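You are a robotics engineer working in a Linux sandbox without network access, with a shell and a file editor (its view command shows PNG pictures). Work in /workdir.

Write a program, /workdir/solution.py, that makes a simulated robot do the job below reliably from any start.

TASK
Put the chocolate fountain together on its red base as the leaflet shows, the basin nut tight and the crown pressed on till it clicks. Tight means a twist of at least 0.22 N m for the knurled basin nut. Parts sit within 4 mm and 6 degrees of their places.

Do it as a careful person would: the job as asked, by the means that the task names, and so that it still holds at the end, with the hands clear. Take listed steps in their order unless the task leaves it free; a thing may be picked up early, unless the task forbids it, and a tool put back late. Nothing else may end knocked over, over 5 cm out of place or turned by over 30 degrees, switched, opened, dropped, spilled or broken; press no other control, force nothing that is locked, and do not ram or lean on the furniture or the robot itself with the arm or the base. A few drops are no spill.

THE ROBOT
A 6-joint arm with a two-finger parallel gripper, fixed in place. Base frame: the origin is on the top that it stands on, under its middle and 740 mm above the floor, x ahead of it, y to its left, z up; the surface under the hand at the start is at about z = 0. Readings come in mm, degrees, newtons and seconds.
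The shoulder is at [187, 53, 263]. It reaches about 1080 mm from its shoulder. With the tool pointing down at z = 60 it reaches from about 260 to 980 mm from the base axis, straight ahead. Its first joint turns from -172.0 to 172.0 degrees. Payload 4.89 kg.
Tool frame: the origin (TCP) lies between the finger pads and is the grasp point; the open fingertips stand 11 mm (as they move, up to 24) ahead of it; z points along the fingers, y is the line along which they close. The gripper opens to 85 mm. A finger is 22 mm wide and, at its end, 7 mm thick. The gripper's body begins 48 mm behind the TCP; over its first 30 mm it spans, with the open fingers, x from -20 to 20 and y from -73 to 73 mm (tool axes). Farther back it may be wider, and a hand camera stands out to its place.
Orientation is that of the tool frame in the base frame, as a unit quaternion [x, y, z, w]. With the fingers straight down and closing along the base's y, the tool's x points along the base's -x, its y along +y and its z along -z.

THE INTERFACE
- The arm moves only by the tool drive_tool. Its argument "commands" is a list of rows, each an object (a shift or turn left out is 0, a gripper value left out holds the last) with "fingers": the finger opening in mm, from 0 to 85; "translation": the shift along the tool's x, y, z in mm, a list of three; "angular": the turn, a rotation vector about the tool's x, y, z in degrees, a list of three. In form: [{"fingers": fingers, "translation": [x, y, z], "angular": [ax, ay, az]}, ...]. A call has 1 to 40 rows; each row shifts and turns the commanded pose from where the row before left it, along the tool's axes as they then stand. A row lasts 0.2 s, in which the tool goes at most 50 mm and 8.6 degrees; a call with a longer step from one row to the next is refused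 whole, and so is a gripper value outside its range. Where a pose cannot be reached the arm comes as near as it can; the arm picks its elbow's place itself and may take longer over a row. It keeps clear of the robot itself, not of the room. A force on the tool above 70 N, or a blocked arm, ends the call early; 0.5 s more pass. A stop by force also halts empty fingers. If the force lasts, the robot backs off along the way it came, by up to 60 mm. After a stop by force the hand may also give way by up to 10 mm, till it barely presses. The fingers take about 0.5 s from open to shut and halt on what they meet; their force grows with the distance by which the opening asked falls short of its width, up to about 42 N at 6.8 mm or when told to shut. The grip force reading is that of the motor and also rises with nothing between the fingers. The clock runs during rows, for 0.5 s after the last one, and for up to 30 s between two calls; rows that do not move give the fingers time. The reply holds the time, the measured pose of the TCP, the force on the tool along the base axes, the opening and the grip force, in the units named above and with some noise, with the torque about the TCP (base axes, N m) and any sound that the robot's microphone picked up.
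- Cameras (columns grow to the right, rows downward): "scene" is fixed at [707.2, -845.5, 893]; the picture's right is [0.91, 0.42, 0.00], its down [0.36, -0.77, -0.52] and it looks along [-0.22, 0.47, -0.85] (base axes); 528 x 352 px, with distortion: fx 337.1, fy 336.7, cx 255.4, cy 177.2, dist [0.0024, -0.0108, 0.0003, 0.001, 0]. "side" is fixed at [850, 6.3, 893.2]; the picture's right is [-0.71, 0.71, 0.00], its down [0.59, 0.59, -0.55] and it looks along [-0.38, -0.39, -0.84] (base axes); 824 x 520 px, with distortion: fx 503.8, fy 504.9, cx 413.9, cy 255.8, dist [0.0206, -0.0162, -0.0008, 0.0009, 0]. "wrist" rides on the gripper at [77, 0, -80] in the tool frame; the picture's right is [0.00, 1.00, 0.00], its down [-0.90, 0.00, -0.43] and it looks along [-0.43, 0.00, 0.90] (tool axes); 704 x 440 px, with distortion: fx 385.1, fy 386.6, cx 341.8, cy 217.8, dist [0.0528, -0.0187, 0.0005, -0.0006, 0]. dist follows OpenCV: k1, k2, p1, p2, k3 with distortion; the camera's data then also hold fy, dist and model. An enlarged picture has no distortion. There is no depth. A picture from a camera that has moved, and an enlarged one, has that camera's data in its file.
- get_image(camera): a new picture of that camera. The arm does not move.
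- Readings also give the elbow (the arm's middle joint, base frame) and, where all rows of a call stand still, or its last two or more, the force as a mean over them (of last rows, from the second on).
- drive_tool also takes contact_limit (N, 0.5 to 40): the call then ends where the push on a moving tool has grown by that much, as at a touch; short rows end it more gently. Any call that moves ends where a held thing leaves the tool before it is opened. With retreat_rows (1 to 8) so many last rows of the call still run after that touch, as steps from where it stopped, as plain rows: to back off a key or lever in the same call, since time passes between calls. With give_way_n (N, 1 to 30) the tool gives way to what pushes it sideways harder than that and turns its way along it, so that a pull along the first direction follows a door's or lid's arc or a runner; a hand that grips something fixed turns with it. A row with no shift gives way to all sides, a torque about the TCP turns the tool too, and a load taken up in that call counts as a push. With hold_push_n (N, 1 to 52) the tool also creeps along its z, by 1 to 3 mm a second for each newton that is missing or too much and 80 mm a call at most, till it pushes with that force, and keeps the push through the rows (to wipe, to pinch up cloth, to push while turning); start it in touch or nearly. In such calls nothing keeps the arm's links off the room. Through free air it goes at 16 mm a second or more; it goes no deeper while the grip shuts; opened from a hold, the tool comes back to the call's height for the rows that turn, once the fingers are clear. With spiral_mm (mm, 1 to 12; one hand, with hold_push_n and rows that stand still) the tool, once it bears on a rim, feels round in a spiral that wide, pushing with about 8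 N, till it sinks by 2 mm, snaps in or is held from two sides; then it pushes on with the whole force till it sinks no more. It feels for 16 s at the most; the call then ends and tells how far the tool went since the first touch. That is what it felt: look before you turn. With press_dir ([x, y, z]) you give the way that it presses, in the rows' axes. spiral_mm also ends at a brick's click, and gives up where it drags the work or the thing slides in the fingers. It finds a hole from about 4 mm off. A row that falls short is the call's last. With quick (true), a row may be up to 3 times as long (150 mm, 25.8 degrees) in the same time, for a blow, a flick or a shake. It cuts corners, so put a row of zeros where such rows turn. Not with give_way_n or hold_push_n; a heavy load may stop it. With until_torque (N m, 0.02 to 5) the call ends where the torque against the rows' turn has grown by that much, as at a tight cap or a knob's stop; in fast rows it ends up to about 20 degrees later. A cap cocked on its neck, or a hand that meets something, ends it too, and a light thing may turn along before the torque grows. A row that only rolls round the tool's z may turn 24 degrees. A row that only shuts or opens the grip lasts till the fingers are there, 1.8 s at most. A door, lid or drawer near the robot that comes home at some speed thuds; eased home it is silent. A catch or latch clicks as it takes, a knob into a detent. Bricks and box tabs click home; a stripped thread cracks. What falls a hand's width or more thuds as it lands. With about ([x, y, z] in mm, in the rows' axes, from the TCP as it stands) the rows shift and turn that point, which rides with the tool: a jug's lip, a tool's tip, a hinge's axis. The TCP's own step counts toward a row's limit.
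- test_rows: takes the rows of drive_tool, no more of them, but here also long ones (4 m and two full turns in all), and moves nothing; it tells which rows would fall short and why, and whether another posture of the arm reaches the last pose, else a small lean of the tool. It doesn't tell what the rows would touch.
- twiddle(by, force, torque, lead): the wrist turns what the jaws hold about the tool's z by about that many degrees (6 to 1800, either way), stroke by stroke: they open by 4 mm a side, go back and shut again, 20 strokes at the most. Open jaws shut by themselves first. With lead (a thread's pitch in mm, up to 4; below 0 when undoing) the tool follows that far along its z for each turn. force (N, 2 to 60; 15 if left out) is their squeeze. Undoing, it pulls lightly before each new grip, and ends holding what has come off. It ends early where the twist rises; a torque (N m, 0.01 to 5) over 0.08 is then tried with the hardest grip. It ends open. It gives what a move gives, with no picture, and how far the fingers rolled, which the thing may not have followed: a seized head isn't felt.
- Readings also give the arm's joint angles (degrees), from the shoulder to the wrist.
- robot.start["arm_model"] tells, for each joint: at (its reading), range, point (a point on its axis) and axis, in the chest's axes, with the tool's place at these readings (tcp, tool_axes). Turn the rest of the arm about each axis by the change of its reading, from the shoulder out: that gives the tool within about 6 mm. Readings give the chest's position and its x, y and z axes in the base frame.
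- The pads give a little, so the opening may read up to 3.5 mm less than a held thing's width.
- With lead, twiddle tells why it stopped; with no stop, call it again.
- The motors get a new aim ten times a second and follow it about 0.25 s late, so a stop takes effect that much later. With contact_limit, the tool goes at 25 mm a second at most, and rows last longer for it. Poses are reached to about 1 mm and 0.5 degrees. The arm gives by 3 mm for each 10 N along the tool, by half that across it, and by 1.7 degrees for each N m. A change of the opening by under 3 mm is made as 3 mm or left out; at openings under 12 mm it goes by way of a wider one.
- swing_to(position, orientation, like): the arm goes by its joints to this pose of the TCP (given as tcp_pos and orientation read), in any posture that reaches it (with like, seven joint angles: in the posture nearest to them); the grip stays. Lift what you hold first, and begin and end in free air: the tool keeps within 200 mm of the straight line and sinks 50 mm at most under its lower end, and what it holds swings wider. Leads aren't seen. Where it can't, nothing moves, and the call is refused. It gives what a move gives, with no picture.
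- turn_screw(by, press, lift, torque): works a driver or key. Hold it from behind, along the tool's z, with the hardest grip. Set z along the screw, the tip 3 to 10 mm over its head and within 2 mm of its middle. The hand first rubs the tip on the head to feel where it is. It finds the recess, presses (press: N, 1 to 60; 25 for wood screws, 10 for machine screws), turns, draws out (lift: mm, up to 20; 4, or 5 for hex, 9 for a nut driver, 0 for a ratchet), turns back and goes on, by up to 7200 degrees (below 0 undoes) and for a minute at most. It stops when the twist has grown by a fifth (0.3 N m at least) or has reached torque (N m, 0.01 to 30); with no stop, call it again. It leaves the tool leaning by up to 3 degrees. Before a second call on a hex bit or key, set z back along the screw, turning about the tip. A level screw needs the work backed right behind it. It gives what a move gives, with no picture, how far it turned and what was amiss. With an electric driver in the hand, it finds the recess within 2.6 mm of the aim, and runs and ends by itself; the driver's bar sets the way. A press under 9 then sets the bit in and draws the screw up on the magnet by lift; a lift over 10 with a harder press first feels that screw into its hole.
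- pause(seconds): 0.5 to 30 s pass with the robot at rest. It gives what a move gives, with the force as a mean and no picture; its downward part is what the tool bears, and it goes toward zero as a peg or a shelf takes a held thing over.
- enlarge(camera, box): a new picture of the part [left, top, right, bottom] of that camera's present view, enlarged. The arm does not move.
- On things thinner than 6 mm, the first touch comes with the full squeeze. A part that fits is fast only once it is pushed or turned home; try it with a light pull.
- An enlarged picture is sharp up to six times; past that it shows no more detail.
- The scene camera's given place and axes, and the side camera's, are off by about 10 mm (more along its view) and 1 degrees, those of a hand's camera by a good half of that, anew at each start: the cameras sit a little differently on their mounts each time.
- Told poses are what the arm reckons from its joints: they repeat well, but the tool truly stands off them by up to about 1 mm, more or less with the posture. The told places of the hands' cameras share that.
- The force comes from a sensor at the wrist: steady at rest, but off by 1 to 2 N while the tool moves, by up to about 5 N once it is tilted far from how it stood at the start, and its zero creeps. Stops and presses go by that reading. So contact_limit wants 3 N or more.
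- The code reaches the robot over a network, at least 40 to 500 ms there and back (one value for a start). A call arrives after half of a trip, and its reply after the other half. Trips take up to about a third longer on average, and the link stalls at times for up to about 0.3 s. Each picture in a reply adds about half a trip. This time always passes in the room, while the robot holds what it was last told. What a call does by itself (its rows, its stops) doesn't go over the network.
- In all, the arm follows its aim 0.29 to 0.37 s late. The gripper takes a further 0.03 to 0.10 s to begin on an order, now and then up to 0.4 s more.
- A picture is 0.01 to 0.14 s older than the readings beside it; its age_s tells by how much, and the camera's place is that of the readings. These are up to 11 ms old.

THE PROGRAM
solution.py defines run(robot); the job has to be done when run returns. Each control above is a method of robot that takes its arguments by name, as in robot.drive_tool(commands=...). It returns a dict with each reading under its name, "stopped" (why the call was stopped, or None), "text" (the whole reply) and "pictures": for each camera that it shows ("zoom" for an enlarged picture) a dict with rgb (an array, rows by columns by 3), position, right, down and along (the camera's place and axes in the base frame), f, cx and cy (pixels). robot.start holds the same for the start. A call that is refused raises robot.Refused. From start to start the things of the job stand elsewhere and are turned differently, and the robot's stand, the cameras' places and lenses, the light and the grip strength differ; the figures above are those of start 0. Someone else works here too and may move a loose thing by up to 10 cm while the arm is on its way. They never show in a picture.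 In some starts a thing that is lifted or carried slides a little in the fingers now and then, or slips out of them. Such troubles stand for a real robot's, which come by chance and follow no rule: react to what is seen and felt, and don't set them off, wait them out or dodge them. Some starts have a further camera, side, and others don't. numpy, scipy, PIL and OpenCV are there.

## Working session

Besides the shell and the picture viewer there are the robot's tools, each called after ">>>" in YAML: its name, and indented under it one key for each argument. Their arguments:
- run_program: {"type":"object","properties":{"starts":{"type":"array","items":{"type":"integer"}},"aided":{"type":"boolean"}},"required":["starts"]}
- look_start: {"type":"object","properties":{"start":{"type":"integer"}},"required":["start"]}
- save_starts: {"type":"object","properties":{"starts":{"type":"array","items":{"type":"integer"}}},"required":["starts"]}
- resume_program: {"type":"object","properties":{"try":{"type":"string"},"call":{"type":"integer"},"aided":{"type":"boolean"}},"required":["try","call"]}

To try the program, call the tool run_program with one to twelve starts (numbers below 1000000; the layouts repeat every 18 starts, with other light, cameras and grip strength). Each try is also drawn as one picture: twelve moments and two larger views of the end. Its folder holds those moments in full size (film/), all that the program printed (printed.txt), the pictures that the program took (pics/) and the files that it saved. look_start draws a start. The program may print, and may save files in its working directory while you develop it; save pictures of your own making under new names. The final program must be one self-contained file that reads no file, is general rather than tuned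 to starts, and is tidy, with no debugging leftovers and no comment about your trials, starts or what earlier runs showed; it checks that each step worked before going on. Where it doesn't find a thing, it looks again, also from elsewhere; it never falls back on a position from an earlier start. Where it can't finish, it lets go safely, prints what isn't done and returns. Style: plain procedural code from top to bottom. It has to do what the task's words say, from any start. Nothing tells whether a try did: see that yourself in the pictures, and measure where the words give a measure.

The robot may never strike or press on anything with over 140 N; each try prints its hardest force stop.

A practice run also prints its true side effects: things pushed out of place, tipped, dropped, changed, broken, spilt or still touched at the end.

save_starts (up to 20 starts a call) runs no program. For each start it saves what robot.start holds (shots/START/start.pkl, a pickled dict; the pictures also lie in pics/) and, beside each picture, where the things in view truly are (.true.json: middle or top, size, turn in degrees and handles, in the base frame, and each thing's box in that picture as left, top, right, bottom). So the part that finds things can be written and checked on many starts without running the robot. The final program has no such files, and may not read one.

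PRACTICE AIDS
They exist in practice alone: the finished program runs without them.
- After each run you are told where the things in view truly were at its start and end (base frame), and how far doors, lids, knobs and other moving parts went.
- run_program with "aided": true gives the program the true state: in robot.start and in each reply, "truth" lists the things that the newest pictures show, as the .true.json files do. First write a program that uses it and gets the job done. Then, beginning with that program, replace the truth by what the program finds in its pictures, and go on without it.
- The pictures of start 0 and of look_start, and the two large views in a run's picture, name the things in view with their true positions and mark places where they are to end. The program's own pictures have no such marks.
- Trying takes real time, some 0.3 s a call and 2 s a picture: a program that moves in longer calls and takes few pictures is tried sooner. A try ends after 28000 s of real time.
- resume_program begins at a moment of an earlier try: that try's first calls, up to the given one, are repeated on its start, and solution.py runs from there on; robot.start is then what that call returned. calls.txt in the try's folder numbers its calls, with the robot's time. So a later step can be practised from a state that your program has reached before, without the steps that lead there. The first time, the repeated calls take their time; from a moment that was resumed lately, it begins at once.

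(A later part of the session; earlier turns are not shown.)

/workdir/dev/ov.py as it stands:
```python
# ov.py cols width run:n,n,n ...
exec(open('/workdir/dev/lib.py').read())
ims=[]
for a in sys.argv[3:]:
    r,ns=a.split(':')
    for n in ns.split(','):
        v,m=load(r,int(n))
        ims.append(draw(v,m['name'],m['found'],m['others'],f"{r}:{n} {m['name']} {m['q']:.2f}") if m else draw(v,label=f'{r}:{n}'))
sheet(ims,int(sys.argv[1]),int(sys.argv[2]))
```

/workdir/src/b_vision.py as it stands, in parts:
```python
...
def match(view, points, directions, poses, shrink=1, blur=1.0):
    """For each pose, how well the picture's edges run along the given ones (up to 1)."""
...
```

```bash
cd /workdir && cat src/e_find.py
```

```text
# ---------------------------------------------------------------- finding things

def look(points=None):
    """A wrist picture, enlarged round the points if any are given."""
    size = state['wide']['size']
    middle, half = size / 2, size / 2
    if points is not None:
        pixels = project(dict(state['wide'], told=state['tool'] @ state['mount']), points)
        half = size / 2 * np.clip(((np.ptp(pixels, axis=0) + 16) / size).max(), 0.17, 1)
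        middle = np.clip((pixels.min(0) + pixels.max(0)) / 2, half, size - half)
    reply = note(state['robot'].enlarge(camera='wrist', box=np.r_[middle - half, middle + half].tolist()))
    view = view_of(reply['pictures']['zoom'], True)
    state['tool'] = view['told'] @ inv(state['mount'])
    return view


def fixed_views():
    """Undistorted pictures of the cameras in the room."""
    return [view_of(state['robot'].enlarge(camera=camera, box=box)['pictures']['zoom'], False)
            for camera, box in state['cameras'].items()]


def others_than(name):
    poses = dict(where)
    if state['held']:
        poses[state['held']] = state['tool'] @ state['grip']
    return [(other, pose) for other, pose in poses.items() if other in OUTLINE and other != name]


def closer_look(name, pose, slack, guesses=None):
    """The best pose for a part near a guess in an enlarged picture, and its quality."""
    hull = hull_of(name, pose)
    view = look(np.vstack([hull + shift for shift in ring(slack[0], 0, 4)[0]]))
    return refine(view, name, pose, slack, others_than(name), guesses)


def measure(name, pose, slack, guesses=None, enough=LIKELY):
    """The pose of a part that should be near a guess, or None if it is not there."""
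    found, quality = closer_look(name, pose, slack, guesses)
    return found if quality > enough else None


def best_first(results, enough):
    return [pose for pose, quality in sorted(results, key=lambda result: -result[1]) if quality > enough]


def found_at(name, pose):
    """Note where a part is. The nut looks alike from both ends, so it is taken to have turned the least."""
    if name == 'nut' and name in where and pose[:3, 2] @ where[name][:3, 2] < 0:
        pose = end_for_end(name, pose)
    where[name] = pose


def find_standing(wide, name):
    """Look for a part that stands on the table in a wide picture. Tells whether it was found."""
    others = others_than(name)
    tried = [refine(wide, name, pose, (4, 2, 0), others) for pose, _ in upright_candidates(wide, name, 0)
             if all(apart(pose, other) > 20 for _, other in others)]
    for pose in best_first(tried, 0.5)[:2]:
        pose = measure(name, pose, (3, 3, 0.5), enough=SURE)
        if pose is not None:
            found_at(name, pose)
            state['places'].setdefault(name, pose[:3, 3])
            return True
    return False


def find_fallen(wide, name):
    """Look for a part that lies any way up in a wide picture, and make sure of it from another side."""
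    for pose in best_first([closer_look(name, pose, (4, 4, 6)) for pose, _ in fallen_candidates(wide, name)], LIKELY):
        if go_and_face(apply(pose, middle_of(name)), 260, yaws_from_here(-90, -60, 60, 90)):
            pose = measure(name, pose, (6, 6, 8), enough=SURE)
            if pose is not None:
                found_at(name, pose)
                return True
    return False


def places_to_search(names):
    yield from [where[name][:3, 3] * [1, 1, 0] for name in names if name in where]
    for view in fixed_views()[:1]:
        yield from tray_places(view)
    yield from apply(where['base'], ring(280, 0, 8)[0])
    yield where['base'][:3, 3]


def search(names):
    """Look for parts from above, and see anew where their neighbours are. Tells whether all were found."""
    missing = list(names)
    for place in places_to_search(names):
        if go_and_face(place, 420):
            wide = look()
            for name in sorted(ORDER, key=radius_of, reverse=True):
                nearby = name in where and name not in fitted and apart(where[name], frame(place)) < 170
                if (nearby or name in missing) and find_standing(wide, name) and name in missing:
                    missing.remove(name)
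            if not missing or len(names) == 1 and find_fallen(wide, names[0]):
                return True
    return False


def calibrate(pose, views):
    """Solve for the camera's error on its mount and for the base's place, from views all round the base."""
    points, directions = edges_of('base', 120)

    def adopt(x):
        state['correction'] = frame(x[:3], turn(x[3:6]))
        return frame([x[6], x[7], 0]) @ pose

    def misses(x):
        base = adopt(x)
        return np.concatenate([((project(view, apply(base, seen)) - pixels) * normals).sum(1) * 3 / reach
                               for view, seen, pixels, normals, reach in matches] + [x[:6] / [5, 5, 5, 0.5, 0.5, 0.5]])

    x, matches = np.zeros(8), []
    for reach_mm in (None, 1.5, 0.8, 0.5):
        base, matches = adopt(x), []
        for view in views:
            near = base if reach_mm else refine(view, 'base', base, (20, 10, 0))[0]
            seen = in_sight(view, 'base', near, points, [])
            reach = max(2, (reach_mm or 1.5) * pixels_per_mm(view, 'base', near))
            found, pixels, normals = nearest_edges(view, near, points[seen], directions[seen], reach)
            matches.append((view, points[seen][found], pixels[found], normals[found], reach))
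        result = least_squares(misses, x, loss='cauchy' if reach_mm else 'soft_l1')
        x = result.x
    return adopt(x), np.mean(abs(result.fun) < 1.2)


def calibrate_on_base():
    """Go round the base and calibrate the hand's camera on it. Tells whether all views agree."""
    nearer = base_candidates(look()) if go_and_face(where['base'][:3, 3], 420) else []
    if not nearer:
        return False
    base = where['base'] = nearer[0][0]
    middle, views = apply(base, [0, 0, 60]), []
    for swing, distance in ((-90, 240), (0, 300), (90, 240), (0, 200)):
        if go_and_face(middle, distance, bearing(middle) + swing + np.array([-15, -35, 5]), (0, 15)):
            views.append(look(apply(base, ring(80, 60, 12)[0])))
    if len(views) < 3:
        return False
    where['base'], quality = calibrate(base, views)
    return quality > 0.7


def find_base():
    """Find the base and the leaflet with the cameras in the room, then the base with the hand's camera."""
    views = fixed_views()
    for pose in best_first([candidate for view in views for candidate in base_candidates(view)], 0):
        where['base'], state['correction'] = pose, np.eye(4)
        where['leaflet'] = max((leaflet_in(view) for view in views), key=lambda result: result[1])[0]
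        if calibrate_on_base():
            return True
    return False


def on_axis(height, yaw=0):
    """An upright pose on the fountain's axis."""
    return raised(where['base'], height) @ frame(rotation=turn([0, 0, yaw]))


def place_fountain(point):
    for name in fitted:
        where[name] = frame([point[0], point[1], SEAT[name]], where['base'][:3, :3])


def follow_fountain(slack=6):
    """Measure the fountain's axis on its uppermost guiding part. Tells whether it was there."""
    guide = [name for name in fitted if name in ('base', 'basin', 'nut', 'tower')][-1]
    seen = measure(guide, where[guide], (slack, 1.5, 0.2))
    if seen is not None:
        place_fountain(apply(seen, [0, 0, RINGS[guide][0][1]]))
    return seen is not None


def find_fountain():
    """Look for the fountain from above and from all round its last place. Tells whether it was found."""
    last, guide = where['base'][:3, 3], [name for name in fitted if name in ('base', 'basin', *TIERS)][-1]
    for shift in [np.zeros(3), *ring(120, 0, 4)[0]]:
        if go_and_face(last + shift + 60 * UP, 400):
            wide = look()
            for pose, _ in base_candidates(wide) if guide == 'base' else upright_candidates(wide, guide, SEAT[guide]):
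                place_fountain(pose[:3, 3])
                seen = measure(guide, where[guide], (25, 1.5, 0))
                place_fountain(last if seen is None else seen[:3, 3])
                if seen is not None:
                    return True
    return False


def follow_peg():
    """Measure how the square drive peg on the base is turned. Tells whether it shows."""
    corners = 3.9 * np.array([[1, 1], [-1, 1], [-1, -1], [1, -1]])
    sides = stacked([line((*a, 94.7), (*b, 94.7), 8) for a, b in zip(corners, np.roll(corners, 1, 0))])
    view = look(apply(where['base'], ring(12, 92, 8)[0]))
    x, y, yaw = np.mgrid[-1.5:1.6:0.15, -1.5:1.6:0.15, 0:90:1].reshape(3, -1)
    poses = frame(where['base'][:3, 3] + np.c_[x, y, 0 * x], turn(yaw[:, None] * UP))
    scores = match(view, *sides, poses, 1, 1.5)
    if scores.max() > 0.4:
        where['base'] = frame(where['base'][:3, 3], poses[scores.argmax(), :3, :3])
    return scores.max() > 0.4


def see_on_fountain(name, slant=1):
    """Measure a part that sits at any height on the fountain's axis. Tells whether it was there."""
    heights = np.arange(SEAT[name] - 1, max(fountain_top(), SEAT[name] + 2), 0.5)
    yaw = bearing((inv(where['base']) @ where[name])[:3, 0])
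    seen = measure(name, on_axis(max(where[name][2, 3], SEAT[name]), yaw), (1.3 + slant / 5, 1.5, slant),
                   np.array([on_axis(z, yaw) for z in heights]))
    if seen is not None:
        where[name] = seen
    return seen is not None


def find_on_fountain(name):
    """Look for a part on the fountain's axis from aside, and from other sides if it doesn't show."""
    target = on_axis(SEAT[name] + RINGS[name][0][1] / 2)[:3, 3]
    for swings in (range(0, 360, 30), (60, 90, 120), (60, 90, 120)):
        if go_and_face(target, 260, yaws_from_here(*swings), (-12, 0)):
            if see_on_fountain(name) or see_on_fountain(name, slant=12):
                return True
    return False


def locate(name):
    """Find out where a part is now, on the fountain or anywhere else."""
    if name in where and apart(where[name], where['base']) < 90 and find_fountain() and find_on_fountain(name):
        return True
    return search([name])
```

```bash
cd /workdir && cat src/f_job.py
```

```text
# ---------------------------------------------------------------- handling the parts

def backed_off(tool):
    """The tool drawn back so far that its open fingers are clear of a part."""
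    return tool @ frame([0, 0, -55])


def levelled(pose):
    """The pose set exactly upright if it is nearly so."""
    return frame(pose[:3, 3], turn([0, 0, bearing(pose[:3, 0])])) if tilt(pose) < 2.5 else pose


def held_pose():
    return state['tool'] @ state['grip']


def grasps_of(name, part):
    """The ways to grip a standing part so that it can be put on the fountain."""
    width, height, leans = GRIP[name]
    for lean, yaw in product(leans, range(0, 360, 15)):
        sine, cosine = np.sin(np.radians(lean)), np.cos(np.radians(lean))
        if name == 'basin':
            grasp = frame(83.5 * np.sign(lean) * heading(yaw + 90) + height * UP, downward(yaw, 0, lean))
            yield Option([backed_off(part @ grasp), part @ grasp], width + 12, 0)
        else:
            tcp = 12 * sine * heading(yaw) + (height + finger_reach(width) * cosine + 11 * sine) * UP
            grasp = frame(tcp, downward(yaw, lean))
            yield Option([backed_off(part @ grasp), part @ grasp], width + SPARE_OPENING, 0.6 * lean)


def holds_of(name, part):
    """The ways to grip a fallen or hemmed-in part. Those that can stand it up straightest have the least handicap."""
    hull, floor = hull_of(name, part, 4), min(lowest(name, part), TRAY_FLOOR)
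    for hold, yaw, swivel, depth in product(HOLDS[name], range(0, 360, 15), range(0, 360, 10), (12, 7, 3)):
        width, radius, height, slope = hold
        axes = downward(yaw, 0, slope) @ turn([0, swivel, 0])
        tcp = radius * heading(yaw - 90) + height * UP + (depth - finger_reach(width)) * axes[:, 2]
        grasp = part @ frame(tcp, axes)
        lean, gap = angle_between(grasp[:3, 2], -UP), width + SPARE_OPENING
        if lean < 72 and hand_bottoms(grasp, width).min() > floor + 1 and distance_to_hand(grasp, gap, hull) > 1:
            slant_left = max(0, angle_between(axes[:, 2], -UP) - 45 - height / 3)
            yield Option([backed_off(grasp), grasp], gap, slant_left + lean / 10 - depth)


def fingers_empty():
    return state['gap'] < (state['opening'] - SPARE_OPENING) / 2 or state['gap'] < 0.4


def release():
    """Note that the part is out of the hand, and open the fingers."""
    name, state['held'] = state['held'], None
    where[name] = held_pose()
    set_fingers(state['opening'])


def sits_well():
    """Measure how the part sits in the fingers now. Tells whether that is about as it was gripped."""
    name = state['held']
    drive([{}])
    if fingers_empty():
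        release()
        where[name] = raised(where[name], TRAY_FLOOR - lowest(name, where[name]))
        return False
    seen = measure(name, held_pose(), (2, 3, 2))
    if seen is None:
        by_its_wall = state['gap'] < 10
        slides = np.random.default_rng(1).uniform(-1, 1, (30000, 6)) * [10, 0, 14, 15 * by_its_wall, 25, 0]
        seen = measure(name, held_pose(), (3, 3, 3), nudged(state['tool'], slides) @ state['grip'])
    if seen is None:
        return False
    state['grip'] = inv(state['tool']) @ seen
    slide = state['grip'] @ inv(state['first grip'])
    return norm(slide[:3, 3]) < 12 and angle_between(state['grip'][:3, 2], state['first grip'][:3, 2]) < 10


def take(name):
    """Grip a part where it was last seen and lift it. Tells whether it sits well in the hand."""
    part, touched = levelled(where[name]), False
    points = np.vstack([obstacles([name]), *state['snags']])
    option = roomiest(grasps_of(name, part), points) if tilt(part) < STANDING else None
    option = option or roomiest(holds_of(name, part), points)
    if option is None:
        return False
    grasp, state['opening'] = inv(part) @ option.poses[1], option.gap
    set_fingers(option.gap)
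    if not travel(option.poses[0]):
        return False
    for slack, tolerance in ((8, 0), (4, 1.2), (4, 2), (4, 3)):
        seen = measure(name, where[name], (slack, 4, 2))
        if seen is None:
            break
        where[name] = seen
        part = frame(seen[:3, 3], turn(np.degrees(np.cross(part[:3, 2], levelled(seen)[:3, 2]))) @ part[:3, :3])
        miss = norm((part @ grasp - state['tool'])[:3, 3])
        if miss < tolerance + 2 * touched:
            state['held'], state['heard'] = name, ''
            state['grip'] = state['first grip'] = inv(state['tool']) @ seen
            set_fingers(0)
            over_fountain = fountain_top() + 10 - lowest(name, seen) if apart(seen, where['base']) < 30 else 0
            move(raised(state['tool'], max(35, over_fountain)), step=8)
            return sits_well()
        if touched:
            tips = np.array([[0, 1, 0], [0, -1, 0]]) * (option.gap / 2 + 4) + [0, 0, finger_reach(option.gap)]
            state['snags'].append(apply(state['tool'], tips))
            break
        if miss > 15:
            move(backed_off(part @ grasp))
        touched = not move(part @ grasp, step=5, contact_limit=7)
    move(backed_off(state['tool']), step=15)
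    return False


def let_go():
    release()
    move(backed_off(state['tool']), step=15)


def set_down():
    """Stand the held part on a free place, as upright as the hand can, and let go of it."""
    name, axis, options = state['held'], state['grip'][:3, 2], []
    spots = [(spot, 10 * (other != name)) for other, spot in state['places'].items()
             if other != 'auger' and radius_of(other) >= radius_of(name)]
    lean, hinge = angle_between(axis, -UP), unit(np.cross(axis, -UP) + [1e-6, 0, 0])
    for slant, yaw in product(np.arange(0, lean + 1, 8), range(0, 360, 20)):
        tool = frame(rotation=downward(yaw) @ turn((lean - slant) * hinge))
        bottom = min(lowest(name, tool @ state['grip']), hand_bottoms(tool, state['opening'])[0])
        for spot, handicap in spots:
            down = frame((spot - apply(tool @ state['grip'], middle_of(name))) * [1, 1, 0] + (spot[2] - bottom) * UP)
            options.append(Option([raised(down @ tool, 30), down @ tool], state['opening'], handicap + 3 * slant))
    option = roomiest(options, obstacles([name]))
    if option is not None:
        travel(option.poses[0])
    if not fingers_empty():
        move(raised(state['tool'], -lowest(name, held_pose()) - 2), step=3, contact_limit=6)
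    let_go()


# ---------------------------------------------------------------- building the fountain

def line_up(name, twist):
    """Bring the held part just over the fountain's axis. Tells whether it is there."""
    top, options = fountain_top(), []
    for yaw in range(twist, twist + 360, 90 if name == 'auger' else 15):
        hover, seat = (on_axis(z, yaw) @ inv(state['grip']) for z in (top + 5, SEAT[name]))
        aside = unit((on_axis(0) - hover @ state['mount'])[:3, 3] * [1, 1, 0]) * (0 if name in TIERS else 30)
        options.append(Option([frame(aside + 20 * UP) @ hover, hover, seat], state['gap'], 0))
    option = roomiest(options, obstacles([name, *fitted]))
    if option is None:
        return False
    wanted = bearing((option.poses[1] @ state['grip'])[:3, 0])
    if not (travel(option.poses[0]) and sits_well()):
        return False
    if not follow_fountain() or name == 'auger' and not follow_peg():
        find_fountain()
        return False
    yaw = wanted - bearing(where['base'][:3, 0])
    goal = on_axis(top + 5, twist + 90 * round((yaw - twist) / 90) if name == 'auger' else yaw)
    for share in (1, 0.7, 0.5, 0.5):
        hover = frame((1 - share) * (held_pose() - goal)[:3, 3]) @ goal @ inv(state['grip'])
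        if joints_for(hover) is None or not (move(hover, step=8) and sits_well()):
            return False
        miss = inv(goal) @ held_pose()
        if norm(miss[:2, 3]) < 0.9 and tilt(miss) < 1 and abs(bearing(miss[:3, 0])) < 2.5:
            return True
    return False


def above_rest(name):
    return held_pose()[2, 3] - REST.get(name, SEAT[name])


def press(newtons, **options):
    drive([{}] * 5, hold_push_n=newtons, press_dir=(-UP @ state['tool'][:3, :3]).tolist(), **options)


def slide_on(name):
    """Lower the held part, giving way sideways, and feel for the way if it catches. Tells whether it rests."""
    for attempt in range(4):
        if attempt == 2:
            press(6, spiral_mm=2)
        met_nothing = move(raised(state['tool'], -above_rest(name) - 7), step=2.5, contact_limit=7, give_way_n=1.5)
        if met_nothing or fingers_empty():
            break
        if above_rest(name) < (4 if attempt else 1.2):
            return True
    move(raised(state['tool'], fountain_top() + 10 - held_pose()[2, 3]), step=5)
    if met_nothing and name == 'nut':
        state['grip'] = end_for_end(name, state['grip'])  # only an upside-down nut slides past its thread
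    return False


def put_on(name):
    """Carry the held part to the fountain and let it down on it. Tells whether it rests there."""
    for twist in (0, 0, 5, -5, 10, -10):
        if line_up(name, twist) and slide_on(name):
            return True
        if not (state['held'] and sits_well()):
            break
    return False


def takes_twist():
    """Turn the nut on by degrees, pushing down to keep the base from turning. Tells whether it is tight."""
    idle, tight_readings = drive([{}] * 2)['ft_torque'][2], 0
    set_fingers(0)
    press(10)
    for _ in range(20):
        reply = drive([{'angular': [0, 0, 2]}, {}, {}], hold_push_n=10)
        tight_readings += reply['ft_torque'][2] - idle > TIGHT_TWIST
        if tight_readings == 2:
            break
    set_fingers(GRIP['nut'][0] + SPARE_OPENING)
    return tight_readings == 2


def over_nut():
    return frame(where['nut'][:3, 3] + 26 * UP, downward(bearing(where['nut'][:3, 3]) + 30))


def screw_nut():
    """Run the nut down its thread, centring the hand anew every two turns. Tells whether it is tight."""
    set_fingers(GRIP['nut'][0] + SPARE_OPENING)
    stalled = tight = False
    if not travel(backed_off(over_nut())):
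        return False
    for _ in range(9):
        if not see_on_fountain('nut'):
            break
        place_fountain(where['nut'][:3, 3])
        move(*crossing(state['tool'], over_nut()), step=8)
        tight = stalled and takes_twist()
        if tight:
            break
        reply = note(state['robot'].twiddle(by=720, force=20, torque=SEATED_TWIST, lead=NUT_PITCH))
        where['nut'] = raised(where['nut'], -reply.get('fingers rolled', 0) / 360 * NUT_PITCH)
        stalled = bool(reply['stopped'])
    move(backed_off(state['tool']), step=15)
    return tight


def snap_crown():
    """Press on the crown's rim with both fingertips. Tells whether it has clicked."""
    gap, rim = 43, 2 * middle_of('crown')[2]
    poses = [frame(on_axis(SEAT['crown'] + rim + finger_reach(gap))[:3, 3], downward(yaw)) for yaw in range(0, 360, 15)]
    option = roomiest([Option([raised(pose, 20), pose], gap, 0) for pose in poses], obstacles(['crown', *fitted]))
    set_fingers(gap)
    if option is None or not (travel(option.poses[0]) and see_on_fountain('crown')):
        return False
    touch = frame(where['crown'][:3, 3] + (rim + finger_reach(gap)) * UP, state['tool'][:3, :3])
    move(raised(touch, 6), step=5)
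    move(raised(touch, -3), step=2, contact_limit=4)
    for newtons in (14, 22, 32):
        if 'snap' not in state['heard']:
            press(newtons)
    move(backed_off(state['tool']), step=15)
    return 'snap' in state['heard']


def sits_on_axis(name, highest):
    """Whether a part was last seen upright on the fountain's axis, between its seat and a height."""
    pose = where[name]
    return SEAT[name] - 2.5 < pose[2, 3] < highest + 2.5 and tilt(pose) < 3 and apart(pose, where['base']) < 3.5


def bring(name):
    """Fetch a part and leave it resting on the fountain. A fallen one is only stood up. Tells whether it rests."""
    standing = tilt(where[name]) < STANDING
    rests = take(name) and standing and put_on(name)
    if rests:
        let_go()
    elif state['held']:
        set_down()
    return rests


def fit_part(name):
    """Find a part, put it on the fountain, make it fast and check it, starting over where a step fails."""
    for _ in range(12):
        if not locate(name):
            return False
        if sits_on_axis(name, REST.get(name, SEAT[name])) or bring(name):
            fast = screw_nut() if name == 'nut' else snap_crown() if name == 'crown' else True
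            if fast and find_on_fountain(name) and sits_on_axis(name, SEAT[name]):
                return True
    return False


def assemble():
    move(highest_over(state['tool'], 350))
    if not (find_base() or find_base()):
        return
    fitted.append('base')
    search(ORDER)
    for name in ORDER:
        if not fit_part(name):
            return
        fitted.append(name)
        place_fountain(where['base'][:3, 3])
        state['snags'].clear()


def run(robot):
    where.clear()
    fitted.clear()
    cameras = {camera: [0, 0, *picture['rgb'].shape[1::-1]]
               for camera, picture in robot.start['pictures'].items() if camera != 'wrist'}
    state.update(robot=robot, arm=arm_of(robot.start), cameras=cameras, correction=np.eye(4),
                 held=None, heard='', places={}, snags=[])
    note(robot.pause(seconds=0.5))
    state['wide'] = view_of(robot.get_image(camera='wrist')['pictures']['wrist'], True)
    state['mount'] = inv(state['tool']) @ state['wide']['told']
    try:
        assemble()
    except robot.Refused as refusal:
        print('A move was refused:', refusal)
    if state['held']:
        set_down()
    move(highest_over(state['tool'], 360))
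    undone = [name for name in ORDER if name not in fitted]
    print('Not done: ' + ', '.join(undone) if undone else 'The fountain is assembled.')
```

```bash
cd /workdir && cat dev/hooks.py && ls runs | tail -35 && sed -n 1,200p runs/029_start72/log.txt | cut -c1-170 | sed -n 55,110p
```

```text
# ======== development hooks ========
import pickle, time, sys, traceback
np.set_printoptions(suppress=True, precision=1, linewidth=200)
DEV = {'n': 0, 't': 0, 'truth': {}, 'depth': 0, 'calls': 0}
def _show(T): return f'{np.round(T[:3,3],1)} ax {np.round(np.degrees(T[:2,2]),1)} yaw {bearing(T[:3,0]):.0f}'
def _log(*a):
    with open("log.txt", "a") as f: print(f"{DEV['t']:6.1f}" + " " * DEV["depth"], *a, file=f)
_KNOWN = ('arm_model','mean force','stopped','text','time_s','tcp_pos','orientation','contact_force','ft_torque','finger_gap','finger_force','joint angles','elbow','chest position','chest axes','truth','pictures',"joints allow a turn about the tool's z of")
_note = note
def note(r):
    _note(r); DEV['t'] = r.get('time_s', DEV['t'])
    if 'tcp_pos' in r: DEV['r'] = r
    ex = {k: v for k, v in r.items() if k not in _KNOWN and not k.startswith('stopped in') and 'times; it has' not in k}
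    if ex or r.get('stopped'): _log('>>', (r.get('stopped') or '')[:110], ex, r.get('tcp_pos'), 'F', r.get('contact_force'), 'gap', r.get('finger_gap'))
    for t in r.get('truth', []): DEV['truth'][t['name']] = dict(t, when=DEV['t'])
    return r
def _truth(name):
    ts = [t for k, t in DEV['truth'].items() if name.split()[0] in k and 'tray' not in k and (name != 'basin' or 'nut' not in k)]
    return f"| true {ts[0]['centre'][:2]} z {ts[0]['foot_top_z']} tilt {ts[0]['tilt']} yaw {ts[0]['yaw']}" + ('' if ts[0]['when'] == DEV['t'] else ' (old)') if ts else ''
_look = look
def look(points=None):
    v = _look(points); DEV['n'] += 1; v['n'] = DEV['n']; v['close'] = points is not None
    pickle.dump(dict({k: x for k, x in v.items() if k not in ('light', 'rgb')}, jpg=cv2.imencode('.jpg', v['rgb'][:, :, ::-1], [1, 96])[1], correction=state['correction'], mount=state['mount'], where=dict(where), fitted=list(fitted), places=dict(state['places']), held=state['held'], grip=state.get('grip')), open(f'v{DEV["n"]:03d}.pkl', 'wb'))
    return v
_refine = refine
def refine(view, name, pose, spread, others=(), guesses=None):
    T, q = _refine(view, name, pose, spread, others, guesses)
    if view.get('close'):
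        _log(f"v{view['n']} {name} q {q:.2f} {_show(T)} d {np.round(T[:3,3]-pose[:3,3],1)}", _truth(name))
        pickle.dump(dict(name=name, pose=pose, spread=spread, others=others, found=T, q=q, guesses=None if guesses is None else guesses.astype(np.float32)[:3000]), open(f'm{view["n"]:03d}.pkl', 'wb'))
    return T, q
def _traced(fn):
    def w(*a, **k):
        _log(fn.__name__, *[x for x in a if isinstance(x, (str, int, float)) or isinstance(x, list) and all(isinstance(y, str) for y in x)]); DEV['depth'] += 1; t = time.time()
        try: r = fn(*a, **k)
        finally: DEV['depth'] -= 1
        _log('=', fn.__name__, r if isinstance(r, (bool, np.bool_, list, float, int)) or r is None else '')
        return r
    return w
for _n in ('find_base', 'search', 'take', 'line_up', 'slide_on', 'find_on_fountain', 'screw_nut', 'takes_twist', 'snap_crown', 'fit_part', 'find_fountain', 'follow_peg', 'set_down', 'find_fallen'):
    globals()[_n] = _traced(globals()[_n])
_calibrate = calibrate
def calibrate(pose, views):
    b, q = _calibrate(pose, views); c = state['correction']
    _log('cal', np.round(c[:3, 3], 2), np.round(Rotation.from_matrix(c[:3, :3]).as_rotvec(degrees=True), 2), 'q', round(q, 2), _show(b), 'mount', state['mount'][:3, 3], 'leaflet', _show(where['leaflet']), _truth('base'))
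    return b, q
_travel = travel
def travel(goal):
    r = _travel(goal); _log('travel', r, np.round(goal[:3, 3]), 'room', round(room(goal, state['gap'], obstacles([state['held']]))), 'j', np.round(state['joints']), 'gap', state['gap'])
    return r
_find_standing = find_standing
def find_standing(wide, name):
    old = where.get(name); r = _find_standing(wide, name)
    if old is not None and (not r or apart(old, where[name]) > 4): _log('MOVED' if r else 'UNSEEN', name, round(apart(old, where[name])))
    return r
_drive0 = drive
def drive(rows, **options):
    r = _drive0(rows, **options)
    if rows[0].get('angular') == [0, 0, 2]:
        t = {x['name']: x['yaw'] for x in r.get('truth', []) if 'nut' in x['name'] or 'base' in x['name']}
        _log('twist', r['ft_torque'][2], 'z', r['tcp_pos'][2], 'grip', r['finger_force'], list(t.values()))
    return r
024_start46
024_start47
024_start48
025_start49
025_start50
025_start51
025_start52
025_start53
025_start54
025_start55
025_start56
025_start57
025_start58
025_start59
025_start60
026_start50
027_start50
028_start61
028_start62
028_start63
028_start64
028_start65
028_start66
028_start67
028_start68
028_start69
028_start70
028_start71
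028_start86
029_start71
029_start72
029_start73
029_start74
029_start76
029_start85
  82.8 fit_part nut
  82.8  search ['nut']
  86.1   travel True [ 420. -526.  313.] room 195 j [-71.  22.  81.  97.  83.  49.] gap 16.0
  86.1   v31 tower q 0.29 [ 304.9 -357.5    5.5] ax [-0.6  0.7] yaw 0 d [ 3.4 -2.6  3. ] | true [381.0, -733.0] z [4.0, 139.0] tilt 0 yaw 86.0
  86.1   UNSEEN tower 0
  86.1   v32 nut q 0.97 [ 394.9 -569.1    3.2] ax [0.1 0.1] yaw -0 d [ 0.4 -0.1  0.6] | true [394.0, -569.0] z [4.0, 21.0] tilt 0 yaw 86.0
  86.1   v33 auger q 0.86 [ 382.  -647.9    4.3] ax [-0.2 -0.2] yaw 102 d [ 0.5 -0.3 -0.9] | true [381.0, -648.0] z [4.0, 114.0] tilt 0 yaw 86.0
  86.1  = search True
  86.1  take nut
  96.2   travel True [ 433. -569.   77.] room 36 j [-58.  52.  72. 103. 119. -53.] gap 59.2
  96.2   v34 nut q 0.99 [ 394.6 -569.     3.8] ax [ 0.4 -0.2] yaw 0 d [-0.3  0.1  0.6] | true [394.0, -569.0] z [4.0, 21.0] tilt 0 yaw 86.0
 100.5   v35 nut q 1.00 [ 395.1 -569.1    3.9] ax [ 0.  -0.1] yaw -0 d [ 0.5 -0.   0.1] | true [394.0, -569.0] z [4.0, 21.0] tilt 0 yaw 86.0
 105.0   v36 nut q 0.94 [ 394.8 -570.3   38.9] ax [-0.3  0.8] yaw 0 d [ 0.1 -0.8  0.2] | true [394.0, -570.0] z [39.0, 56.0] tilt 0 yaw 86.0
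 105.0  = take True
 105.0  line_up nut 0
 109.5   travel True [ 460. -394.  150.] room 26 j [-48.  35.  90.  99. 115. -43.] gap 42.0
 110.4   v37 nut q 0.88 [ 453.3 -394.4  120.5] ax [-0.1 -0.4] yaw -0 d [-0.3  0.2  0.3] | true [452.0, -394.0] z [120.0, 138.0] tilt 1 yaw 86.0
 110.4   v38 basin q 1.00 [ 423.8 -399.8   60. ] ax [0. 0.] yaw -0 d [ 0.4 -0.5  0. ] | true [423.0, -400.0] z [60.0, 95.0] tilt 0 yaw 75.0
 113.7   v39 nut q 0.85 [ 423.5 -400.2  100.1] ax [0.8 0.5] yaw -0 d [-0.4  0.2 -0.2] | true [423.0, -400.0] z [100.0, 118.0] tilt 0 yaw 86.0
 113.7  = line_up True
 113.7  slide_on nut
 117.0   >> stopped in row 12: the force on the tool changed by as much as was asked; the commanded pose now lies on the r {} [431.2, -399.0, 105.1] F [0.4, 0.9, 1.4] gap
 117.0  = slide_on True
 120.2  screw_nut
 124.0   travel True [ 424. -400.  157.] room 45 j [-62.  19. 114. 132.  90. -49.] gap 58.8
 124.0   v40 nut q 0.89 [ 423.9 -399.5   76.4] ax [ 0.3 -0.1] yaw -0 d [0.1 0.3 0.5] | true [423.0, -399.0] z [76.0, 93.0] tilt 0 yaw 86.0
 170.0   >>  {'fingers rolled': 720.0, 'strokes': 5} [423.0, -398.5, 99.1] F [-0.3, 0.0, -0.1] gap 61.5
 170.0   v41 nut q 0.95 [ 422.8 -398.5   72.1] ax [-0.2  0.1] yaw -0 d [-1.2  1.  -0.2] | true [423.0, -399.0] z [72.0, 89.0] tilt 0 yaw 87.0
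 219.0   >>  {'fingers rolled': 720.0, 'strokes': 5} [423.1, -398.0, 94.7] F [-0.1, -0.2, 0.1] gap 62.1
 219.0   v42 nut q 0.94 [ 422.8 -398.1   68.1] ax [-0.2  0.1] yaw -0 d [-0.   0.4  0. ] | true [423.0, -398.0] z [68.0, 85.0] tilt 0 yaw 92.0
 268.5   >>  {'fingers rolled': 720.0, 'strokes': 5} [422.9, -397.4, 90.8] F [0.6, 0.2, 0.0] gap 60.9
 268.5   v43 nut q 0.93 [ 422.3 -397.5   64.1] ax [-0.2  0.2] yaw -0 d [-0.5  0.6 -0.2] | true [423.0, -398.0] z [64.0, 81.0] tilt 0 yaw 92.0
 286.7   >> the twist at the wrist rose to the torque asked for {'fingers rolled': 9.0, 'strokes': 2} [421.2, -396.4, 91.0] F [0.1, 0.6, -0.4] gap 60.9
 286.7   v44 nut q 0.94 [ 423.2 -397.4   64.3] ax [ 0.3 -0.1] yaw -0 d [ 0.9  0.1 -0. ] | true [422.0, -397.0] z [64.0, 81.0] tilt 0 yaw 82.0
 288.3   takes_twist
 293.9    twist 0.1 z 88.9 grip 20.9 [68.0, 82.0]
 295.2    twist 0.04 z 88.2 grip 21.1 [68.0, 82.0]
 296.6    twist 0.01 z 87.8 grip 21.0 [68.0, 82.0]
 297.9    twist 0.05 z 87.4 grip 19.9 [68.0, 82.0]
 299.2    twist 0.19 z 87.2 grip 19.4 [68.0, 82.0]
 300.5    twist 0.26 z 87.0 grip 19.3 [68.0, 81.0]
 301.8    twist 0.34 z 86.9 grip 19.8 [68.0, 79.0]
 303.2    twist 0.36 z 86.6 grip 19.2 [68.0, 78.0]
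 304.5    twist 0.45 z 86.5 grip 19.6 [68.0, 76.0]
 306.4   = takes_twist True
 308.1  = screw_nut True
 308.1  find_on_fountain nut
 309.9   travel True [ 366. -362.  217.] room 100 j [-70.   1. 129. 139.  83. -38.] gap 58.8
 309.9   v45 nut q 0.80 [ 423.  -397.4   63.8] ax [ 0.2 -0.1] yaw -0 d [-0.2 -0.  -0.5] | true [422.0, -397.0] z [64.0, 81.0] tilt 0 yaw 76.0
 309.9  = find_on_fountain True
 309.9 = fit_part True
 309.9 fit_part auger
 309.9  search ['auger']
 313.9   travel True [ 331. -647.  313.] room 160 j [-75.  31.  69.  98.  99. -75.] gap 58.8
 313.9   v47 tower q 0.96 [ 380.9 -733.6    3.9] ax [ 0.3 -0.1] yaw 0 d [-0.2  0.1 -0.9] | true [381.0, -733.0] z [4.0, 139.0] tilt 0 yaw 86.0
 313.9   v48 auger q 0.98 [ 380.6 -648.5    3.1] ax [0.3 0. ] yaw 87 d [-2.1  0.1  5.7] | true [381.0, -648.0] z [4.0, 114.0] tilt 0 yaw 86.0
```

```bash
cd /workdir && python3 - <<'E'
import re,glob,collections
import numpy as np
Q=collections.defaultdict(list)
for d in sorted(glob.glob('runs/02[4589]_start*')):
    ctx=[]
    part=None;fn=None
    for l in open(d+'/log.txt'):
        m=re.match(r'\s*[\d.]+\s+(fit_part) (.*)',l)
        if m: part=m.group(2).strip()
        m=re.match(r'\s*[\d.]+\s+(search|take|line_up|slide_on|screw_nut|find_on_fountain|snap_crown|find_fountain)\b',l)
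        if m: fn=m.group(1)
        m=re.match(r'\s*[\d.]+\s+v(\d+) (.*?) q ([\d.]+)',l)
        if m and fn!='search': Q[(part,fn,m.group(2))].append((float(m.group(3)),d[5:],m.group(1)))
for k,v in Q.items():
    q=np.array([x[0] for x in v])
    print(k,len(q),'min5',np.sort(q)[:5],'med',np.median(q))
E
```

```text
(None, None, 'base') 168 min5 [0.11 0.14 0.16 0.64 0.65] med 0.855
('basin', 'take', 'basin') 134 min5 [0.16 0.2  0.22 0.76 0.77] med 0.89
('basin', 'line_up', 'basin') 94 min5 [0.71 0.79 0.8  0.81 0.82] med 0.89
('basin', 'line_up', 'base') 45 min5 [0.   0.14 0.16 0.8  0.82] med 0.9
('basin', 'find_on_fountain', 'basin') 42 min5 [0.84 0.84 0.86 0.88 0.88] med 0.93
('nut', 'take', 'nut') 145 min5 [0.   0.   0.48 0.75 0.88] med 0.97
('nut', 'line_up', 'nut') 89 min5 [0.77 0.85 0.85 0.87 0.88] med 0.94
('nut', 'line_up', 'basin') 41 min5 [0.9  0.92 0.93 0.94 0.94] med 1.0
('nut', 'screw_nut', 'nut') 205 min5 [0.69 0.69 0.7  0.71 0.76] med 0.9
('nut', 'find_on_fountain', 'nut') 41 min5 [0.6  0.6  0.62 0.63 0.65] med 0.79
('auger', 'take', 'auger') 135 min5 [0.81 0.82 0.82 0.82 0.83] med 0.9
('auger', 'line_up', 'auger') 110 min5 [0.67 0.7  0.71 0.71 0.73] med 0.83
('auger', 'line_up', 'nut') 44 min5 [0.69 0.71 0.75 0.76 0.77] med 0.85
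('auger', 'find_on_fountain', 'auger') 41 min5 [0.82 0.82 0.83 0.86 0.87] med 0.9
('tower', 'take', 'tower') 134 min5 [0.78 0.79 0.87 0.88 0.88] med 0.97
('tower', 'line_up', 'tower') 103 min5 [0.35 0.89 0.9  0.9  0.93] med 0.97
('tower', 'line_up', 'nut') 44 min5 [0.49 0.59 0.72 0.73 0.74] med 0.84
('tower', 'find_on_fountain', 'tower') 41 min5 [0.84 0.85 0.88 0.89 0.91] med 0.94
('large tier', 'take', 'large tier') 135 min5 [0.23 0.76 0.83 0.94 0.95] med 0.99
('large tier', 'line_up', 'large tier') 85 min5 [0.81 0.85 0.89 0.89 0.89] med 0.94
('large tier', 'line_up', 'tower') 41 min5 [0.81 0.82 0.82 0.83 0.83] med 0.87
('large tier', 'find_on_fountain', 'large tier') 41 min5 [0.86 0.87 0.87 0.88 0.89] med 0.96
('medium tier', 'take', 'medium tier') 138 min5 [0.8  0.92 0.93 0.93 0.93] med 0.98
('medium tier', 'line_up', 'medium tier') 85 min5 [0.84 0.85 0.85 0.85 0.86] med 0.94
('medium tier', 'line_up', 'tower') 41 min5 [0.69 0.73 0.74 0.75 0.75] med 0.85
('medium tier', 'find_on_fountain', 'medium tier') 41 min5 [0.82 0.84 0.84 0.84 0.86] med 0.9
('small tier', 'take', 'small tier') 145 min5 [0.   0.18 0.87 0.91 0.92] med 0.99
('small tier', 'line_up', 'small tier') 86 min5 [0.85 0.88 0.88 0.89 0.89] med 0.955
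('small tier', 'line_up', 'tower') 41 min5 [0.83 0.83 0.84 0.84 0.84] med 0.91
('small tier', 'find_on_fountain', 'small tier') 41 min5 [0.85 0.86 0.87 0.88 0.89] med 0.94
('crown', 'take', 'crown') 132 min5 [0.03 0.61 0.74 0.74 0.79] med 0.98
('crown', 'line_up', 'crown') 85 min5 [0.76 0.85 0.91 0.91 0.91] med 0.97
('crown', 'line_up', 'tower') 41 min5 [0.78 0.8  0.81 0.82 0.85] med 0.92
('crown', 'snap_crown', 'crown') 41 min5 [0.86 0.94 0.94 0.94 0.95] med 0.97
('crown', 'find_on_fountain', 'crown') 41 min5 [0.9  0.92 0.93 0.93 0.93] med 0.96
('basin', 'find_fountain', 'base') 5 min5 [0.   0.17 0.7  0.88 0.94] med 0.7
('basin', 'find_fountain', 'basin') 3 min5 [0.9  0.91 0.92] med 0.91
('tower', 'slide_on', 'tower') 1 min5 [0.97] med 0.97
('tower', 'find_fountain', 'basin') 4 min5 [0.18 0.22 0.24 0.89] med 0.22999999999999998
('tower', 'find_fountain', 'tower') 1 min5 [0.96] med 0.96
```

```bash
cd /workdir && grep -n "fit_part nut" runs/028_start70/log.txt; awk '/fit_part nut/{f=1} f{print} /line_up nut/{if(f)exit}' runs/028_start70/log.txt | cut -c1-190; python3 dev/ov.py 2 700 28.70:42,43,48,53
```

```text
68: 106.7 fit_part nut
 106.7 fit_part nut
 106.7  search ['nut']
 110.2   travel True [ 423. -532.  313.] room 191 j [-71.  24.  80.  97.  82.  49.] gap 16.0
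 110.2   v39 tower q 0.40 [ 168.6 -546.7    1.3] ax [0.3 0.8] yaw -0 d [-2.1 -1.2 -2. ] | true [390.0, -741.0] z [4.0, 139.0] tilt 0 yaw 88.0
 110.2   v40 tower q 0.27 [ 289.  -384.4   -3.4] ax [-0.5 -0.1] yaw -0 d [-1.5  3.5 -5.8] | true [390.0, -741.0] z [4.0, 139.0] tilt 0 yaw 88.0
 110.2   UNSEEN tower 0
 110.2   v41 nut q 0.95 [ 399.2 -575.8    3.8] ax [0.1 0.1] yaw -0 d [ 0.4 -0.   1. ] | true [399.0, -576.0] z [4.0, 21.0] tilt 0 yaw 88.0
 110.2   UNSEEN auger 0
 110.2  = search True
 110.2  take nut
 118.5   travel True [ 399. -576.   85.] room 25 j [-71.  39.  94. 133.  90. -11.] gap 59.1
 118.5   v42 nut q 0.94 [ 399.1 -575.4    4.3] ax [-0. -0.] yaw 0 d [-0.1  0.4  0.6] | true [399.0, -576.0] z [4.0, 21.0] tilt 0 yaw 88.0
 123.2   v43 nut q 0.00 [ 399.1 -575.4    4.3] ax [-0. -0.] yaw 0 d [0. 0. 0.] | true [399.0, -576.0] z [4.0, 21.0] tilt 0 yaw 88.0
 125.3  = take False
 125.3  search ['nut']
 128.4   travel True [ 355. -550.  313.] room 174 j [-72.  23.  80.  96.  97. -41.] gap 59.1
 128.4   UNSEEN tower 0
 128.4   v45 nut q 0.97 [ 399.4 -574.9    3.6] ax [0.1 0.1] yaw -0 d [ 0.4  0.2 -0.6] | true [399.0, -576.0] z [4.0, 21.0] tilt 0 yaw 88.0
 128.4   v46 auger q 0.94 [ 388.5 -654.5    3.6] ax [ 0.  -0.1] yaw 89 d [ 0.5  0.  -1. ] | true [388.0, -656.0] z [4.0, 114.0] tilt 0 yaw 88.0
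 128.4  = search True
 128.4  take nut
 138.4   travel True [ 399. -575.   85.] room 24 j [-71.  39.  94. 133.  90. -11.] gap 59.1
 138.4   v47 nut q 0.92 [ 399.1 -575.6    4.3] ax [-0.  0.] yaw 0 d [-0.3 -0.6  0.8] | true [399.0, -576.0] z [4.0, 21.0] tilt 0 yaw 88.0
 143.0   v48 nut q 0.48 [ 399.  -575.6    4.3] ax [-0.1 -0.1] yaw 0 d [-0.1 -0.   0. ] | true [399.0, -576.0] z [4.0, 21.0] tilt 0 yaw 88.0
 145.3  = take False
 145.3  search ['nut']
 148.4   travel True [ 355. -551.  313.] room 174 j [-72.  23.  80.  96.  96. -41.] gap 59.1
 148.4   UNSEEN tower 0
 148.4   v50 nut q 0.96 [ 399.4 -575.1    3.5] ax [0.  0.1] yaw 0 d [ 0.4  0.2 -0.2] | true [399.0, -576.0] z [4.0, 21.0] tilt 0 yaw 88.0
 148.4   v51 auger q 0.93 [ 388.4 -654.6    3.5] ax [ 0.  -0.1] yaw 89 d [-1.5  3.2  7.1] | true [388.0, -656.0] z [4.0, 114.0] tilt 0 yaw 88.0
 148.4  = search True
 148.4  take nut
 157.8   travel True [ 399. -575.   85.] room 24 j [-71.  39.  94. 133.  90. -11.] gap 59.1
 157.8   v52 nut q 0.92 [ 398.9 -575.6    4.2] ax [-0. -0.] yaw 0 d [-0.5 -0.5  0.7] | true [399.0, -576.0] z [4.0, 21.0] tilt 0 yaw 88.0
 162.3   v53 nut q 0.75 [ 399.2 -575.8    4.2] ax [-0.  -0.3] yaw 0 d [ 0.3 -0.2  0. ] | true [399.0, -576.0] z [4.0, 21.0] tilt 0 yaw 88.0
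 167.4   v54 nut q 0.96 [ 398.9 -575.2   38.8] ax [0. 0.] yaw 1 d [-0.1  0.5 -0.1] | true [399.0, -576.0] z [39.0, 56.0] tilt 0 yaw 88.0
 167.4  = take True
 167.4  line_up nut 0
```

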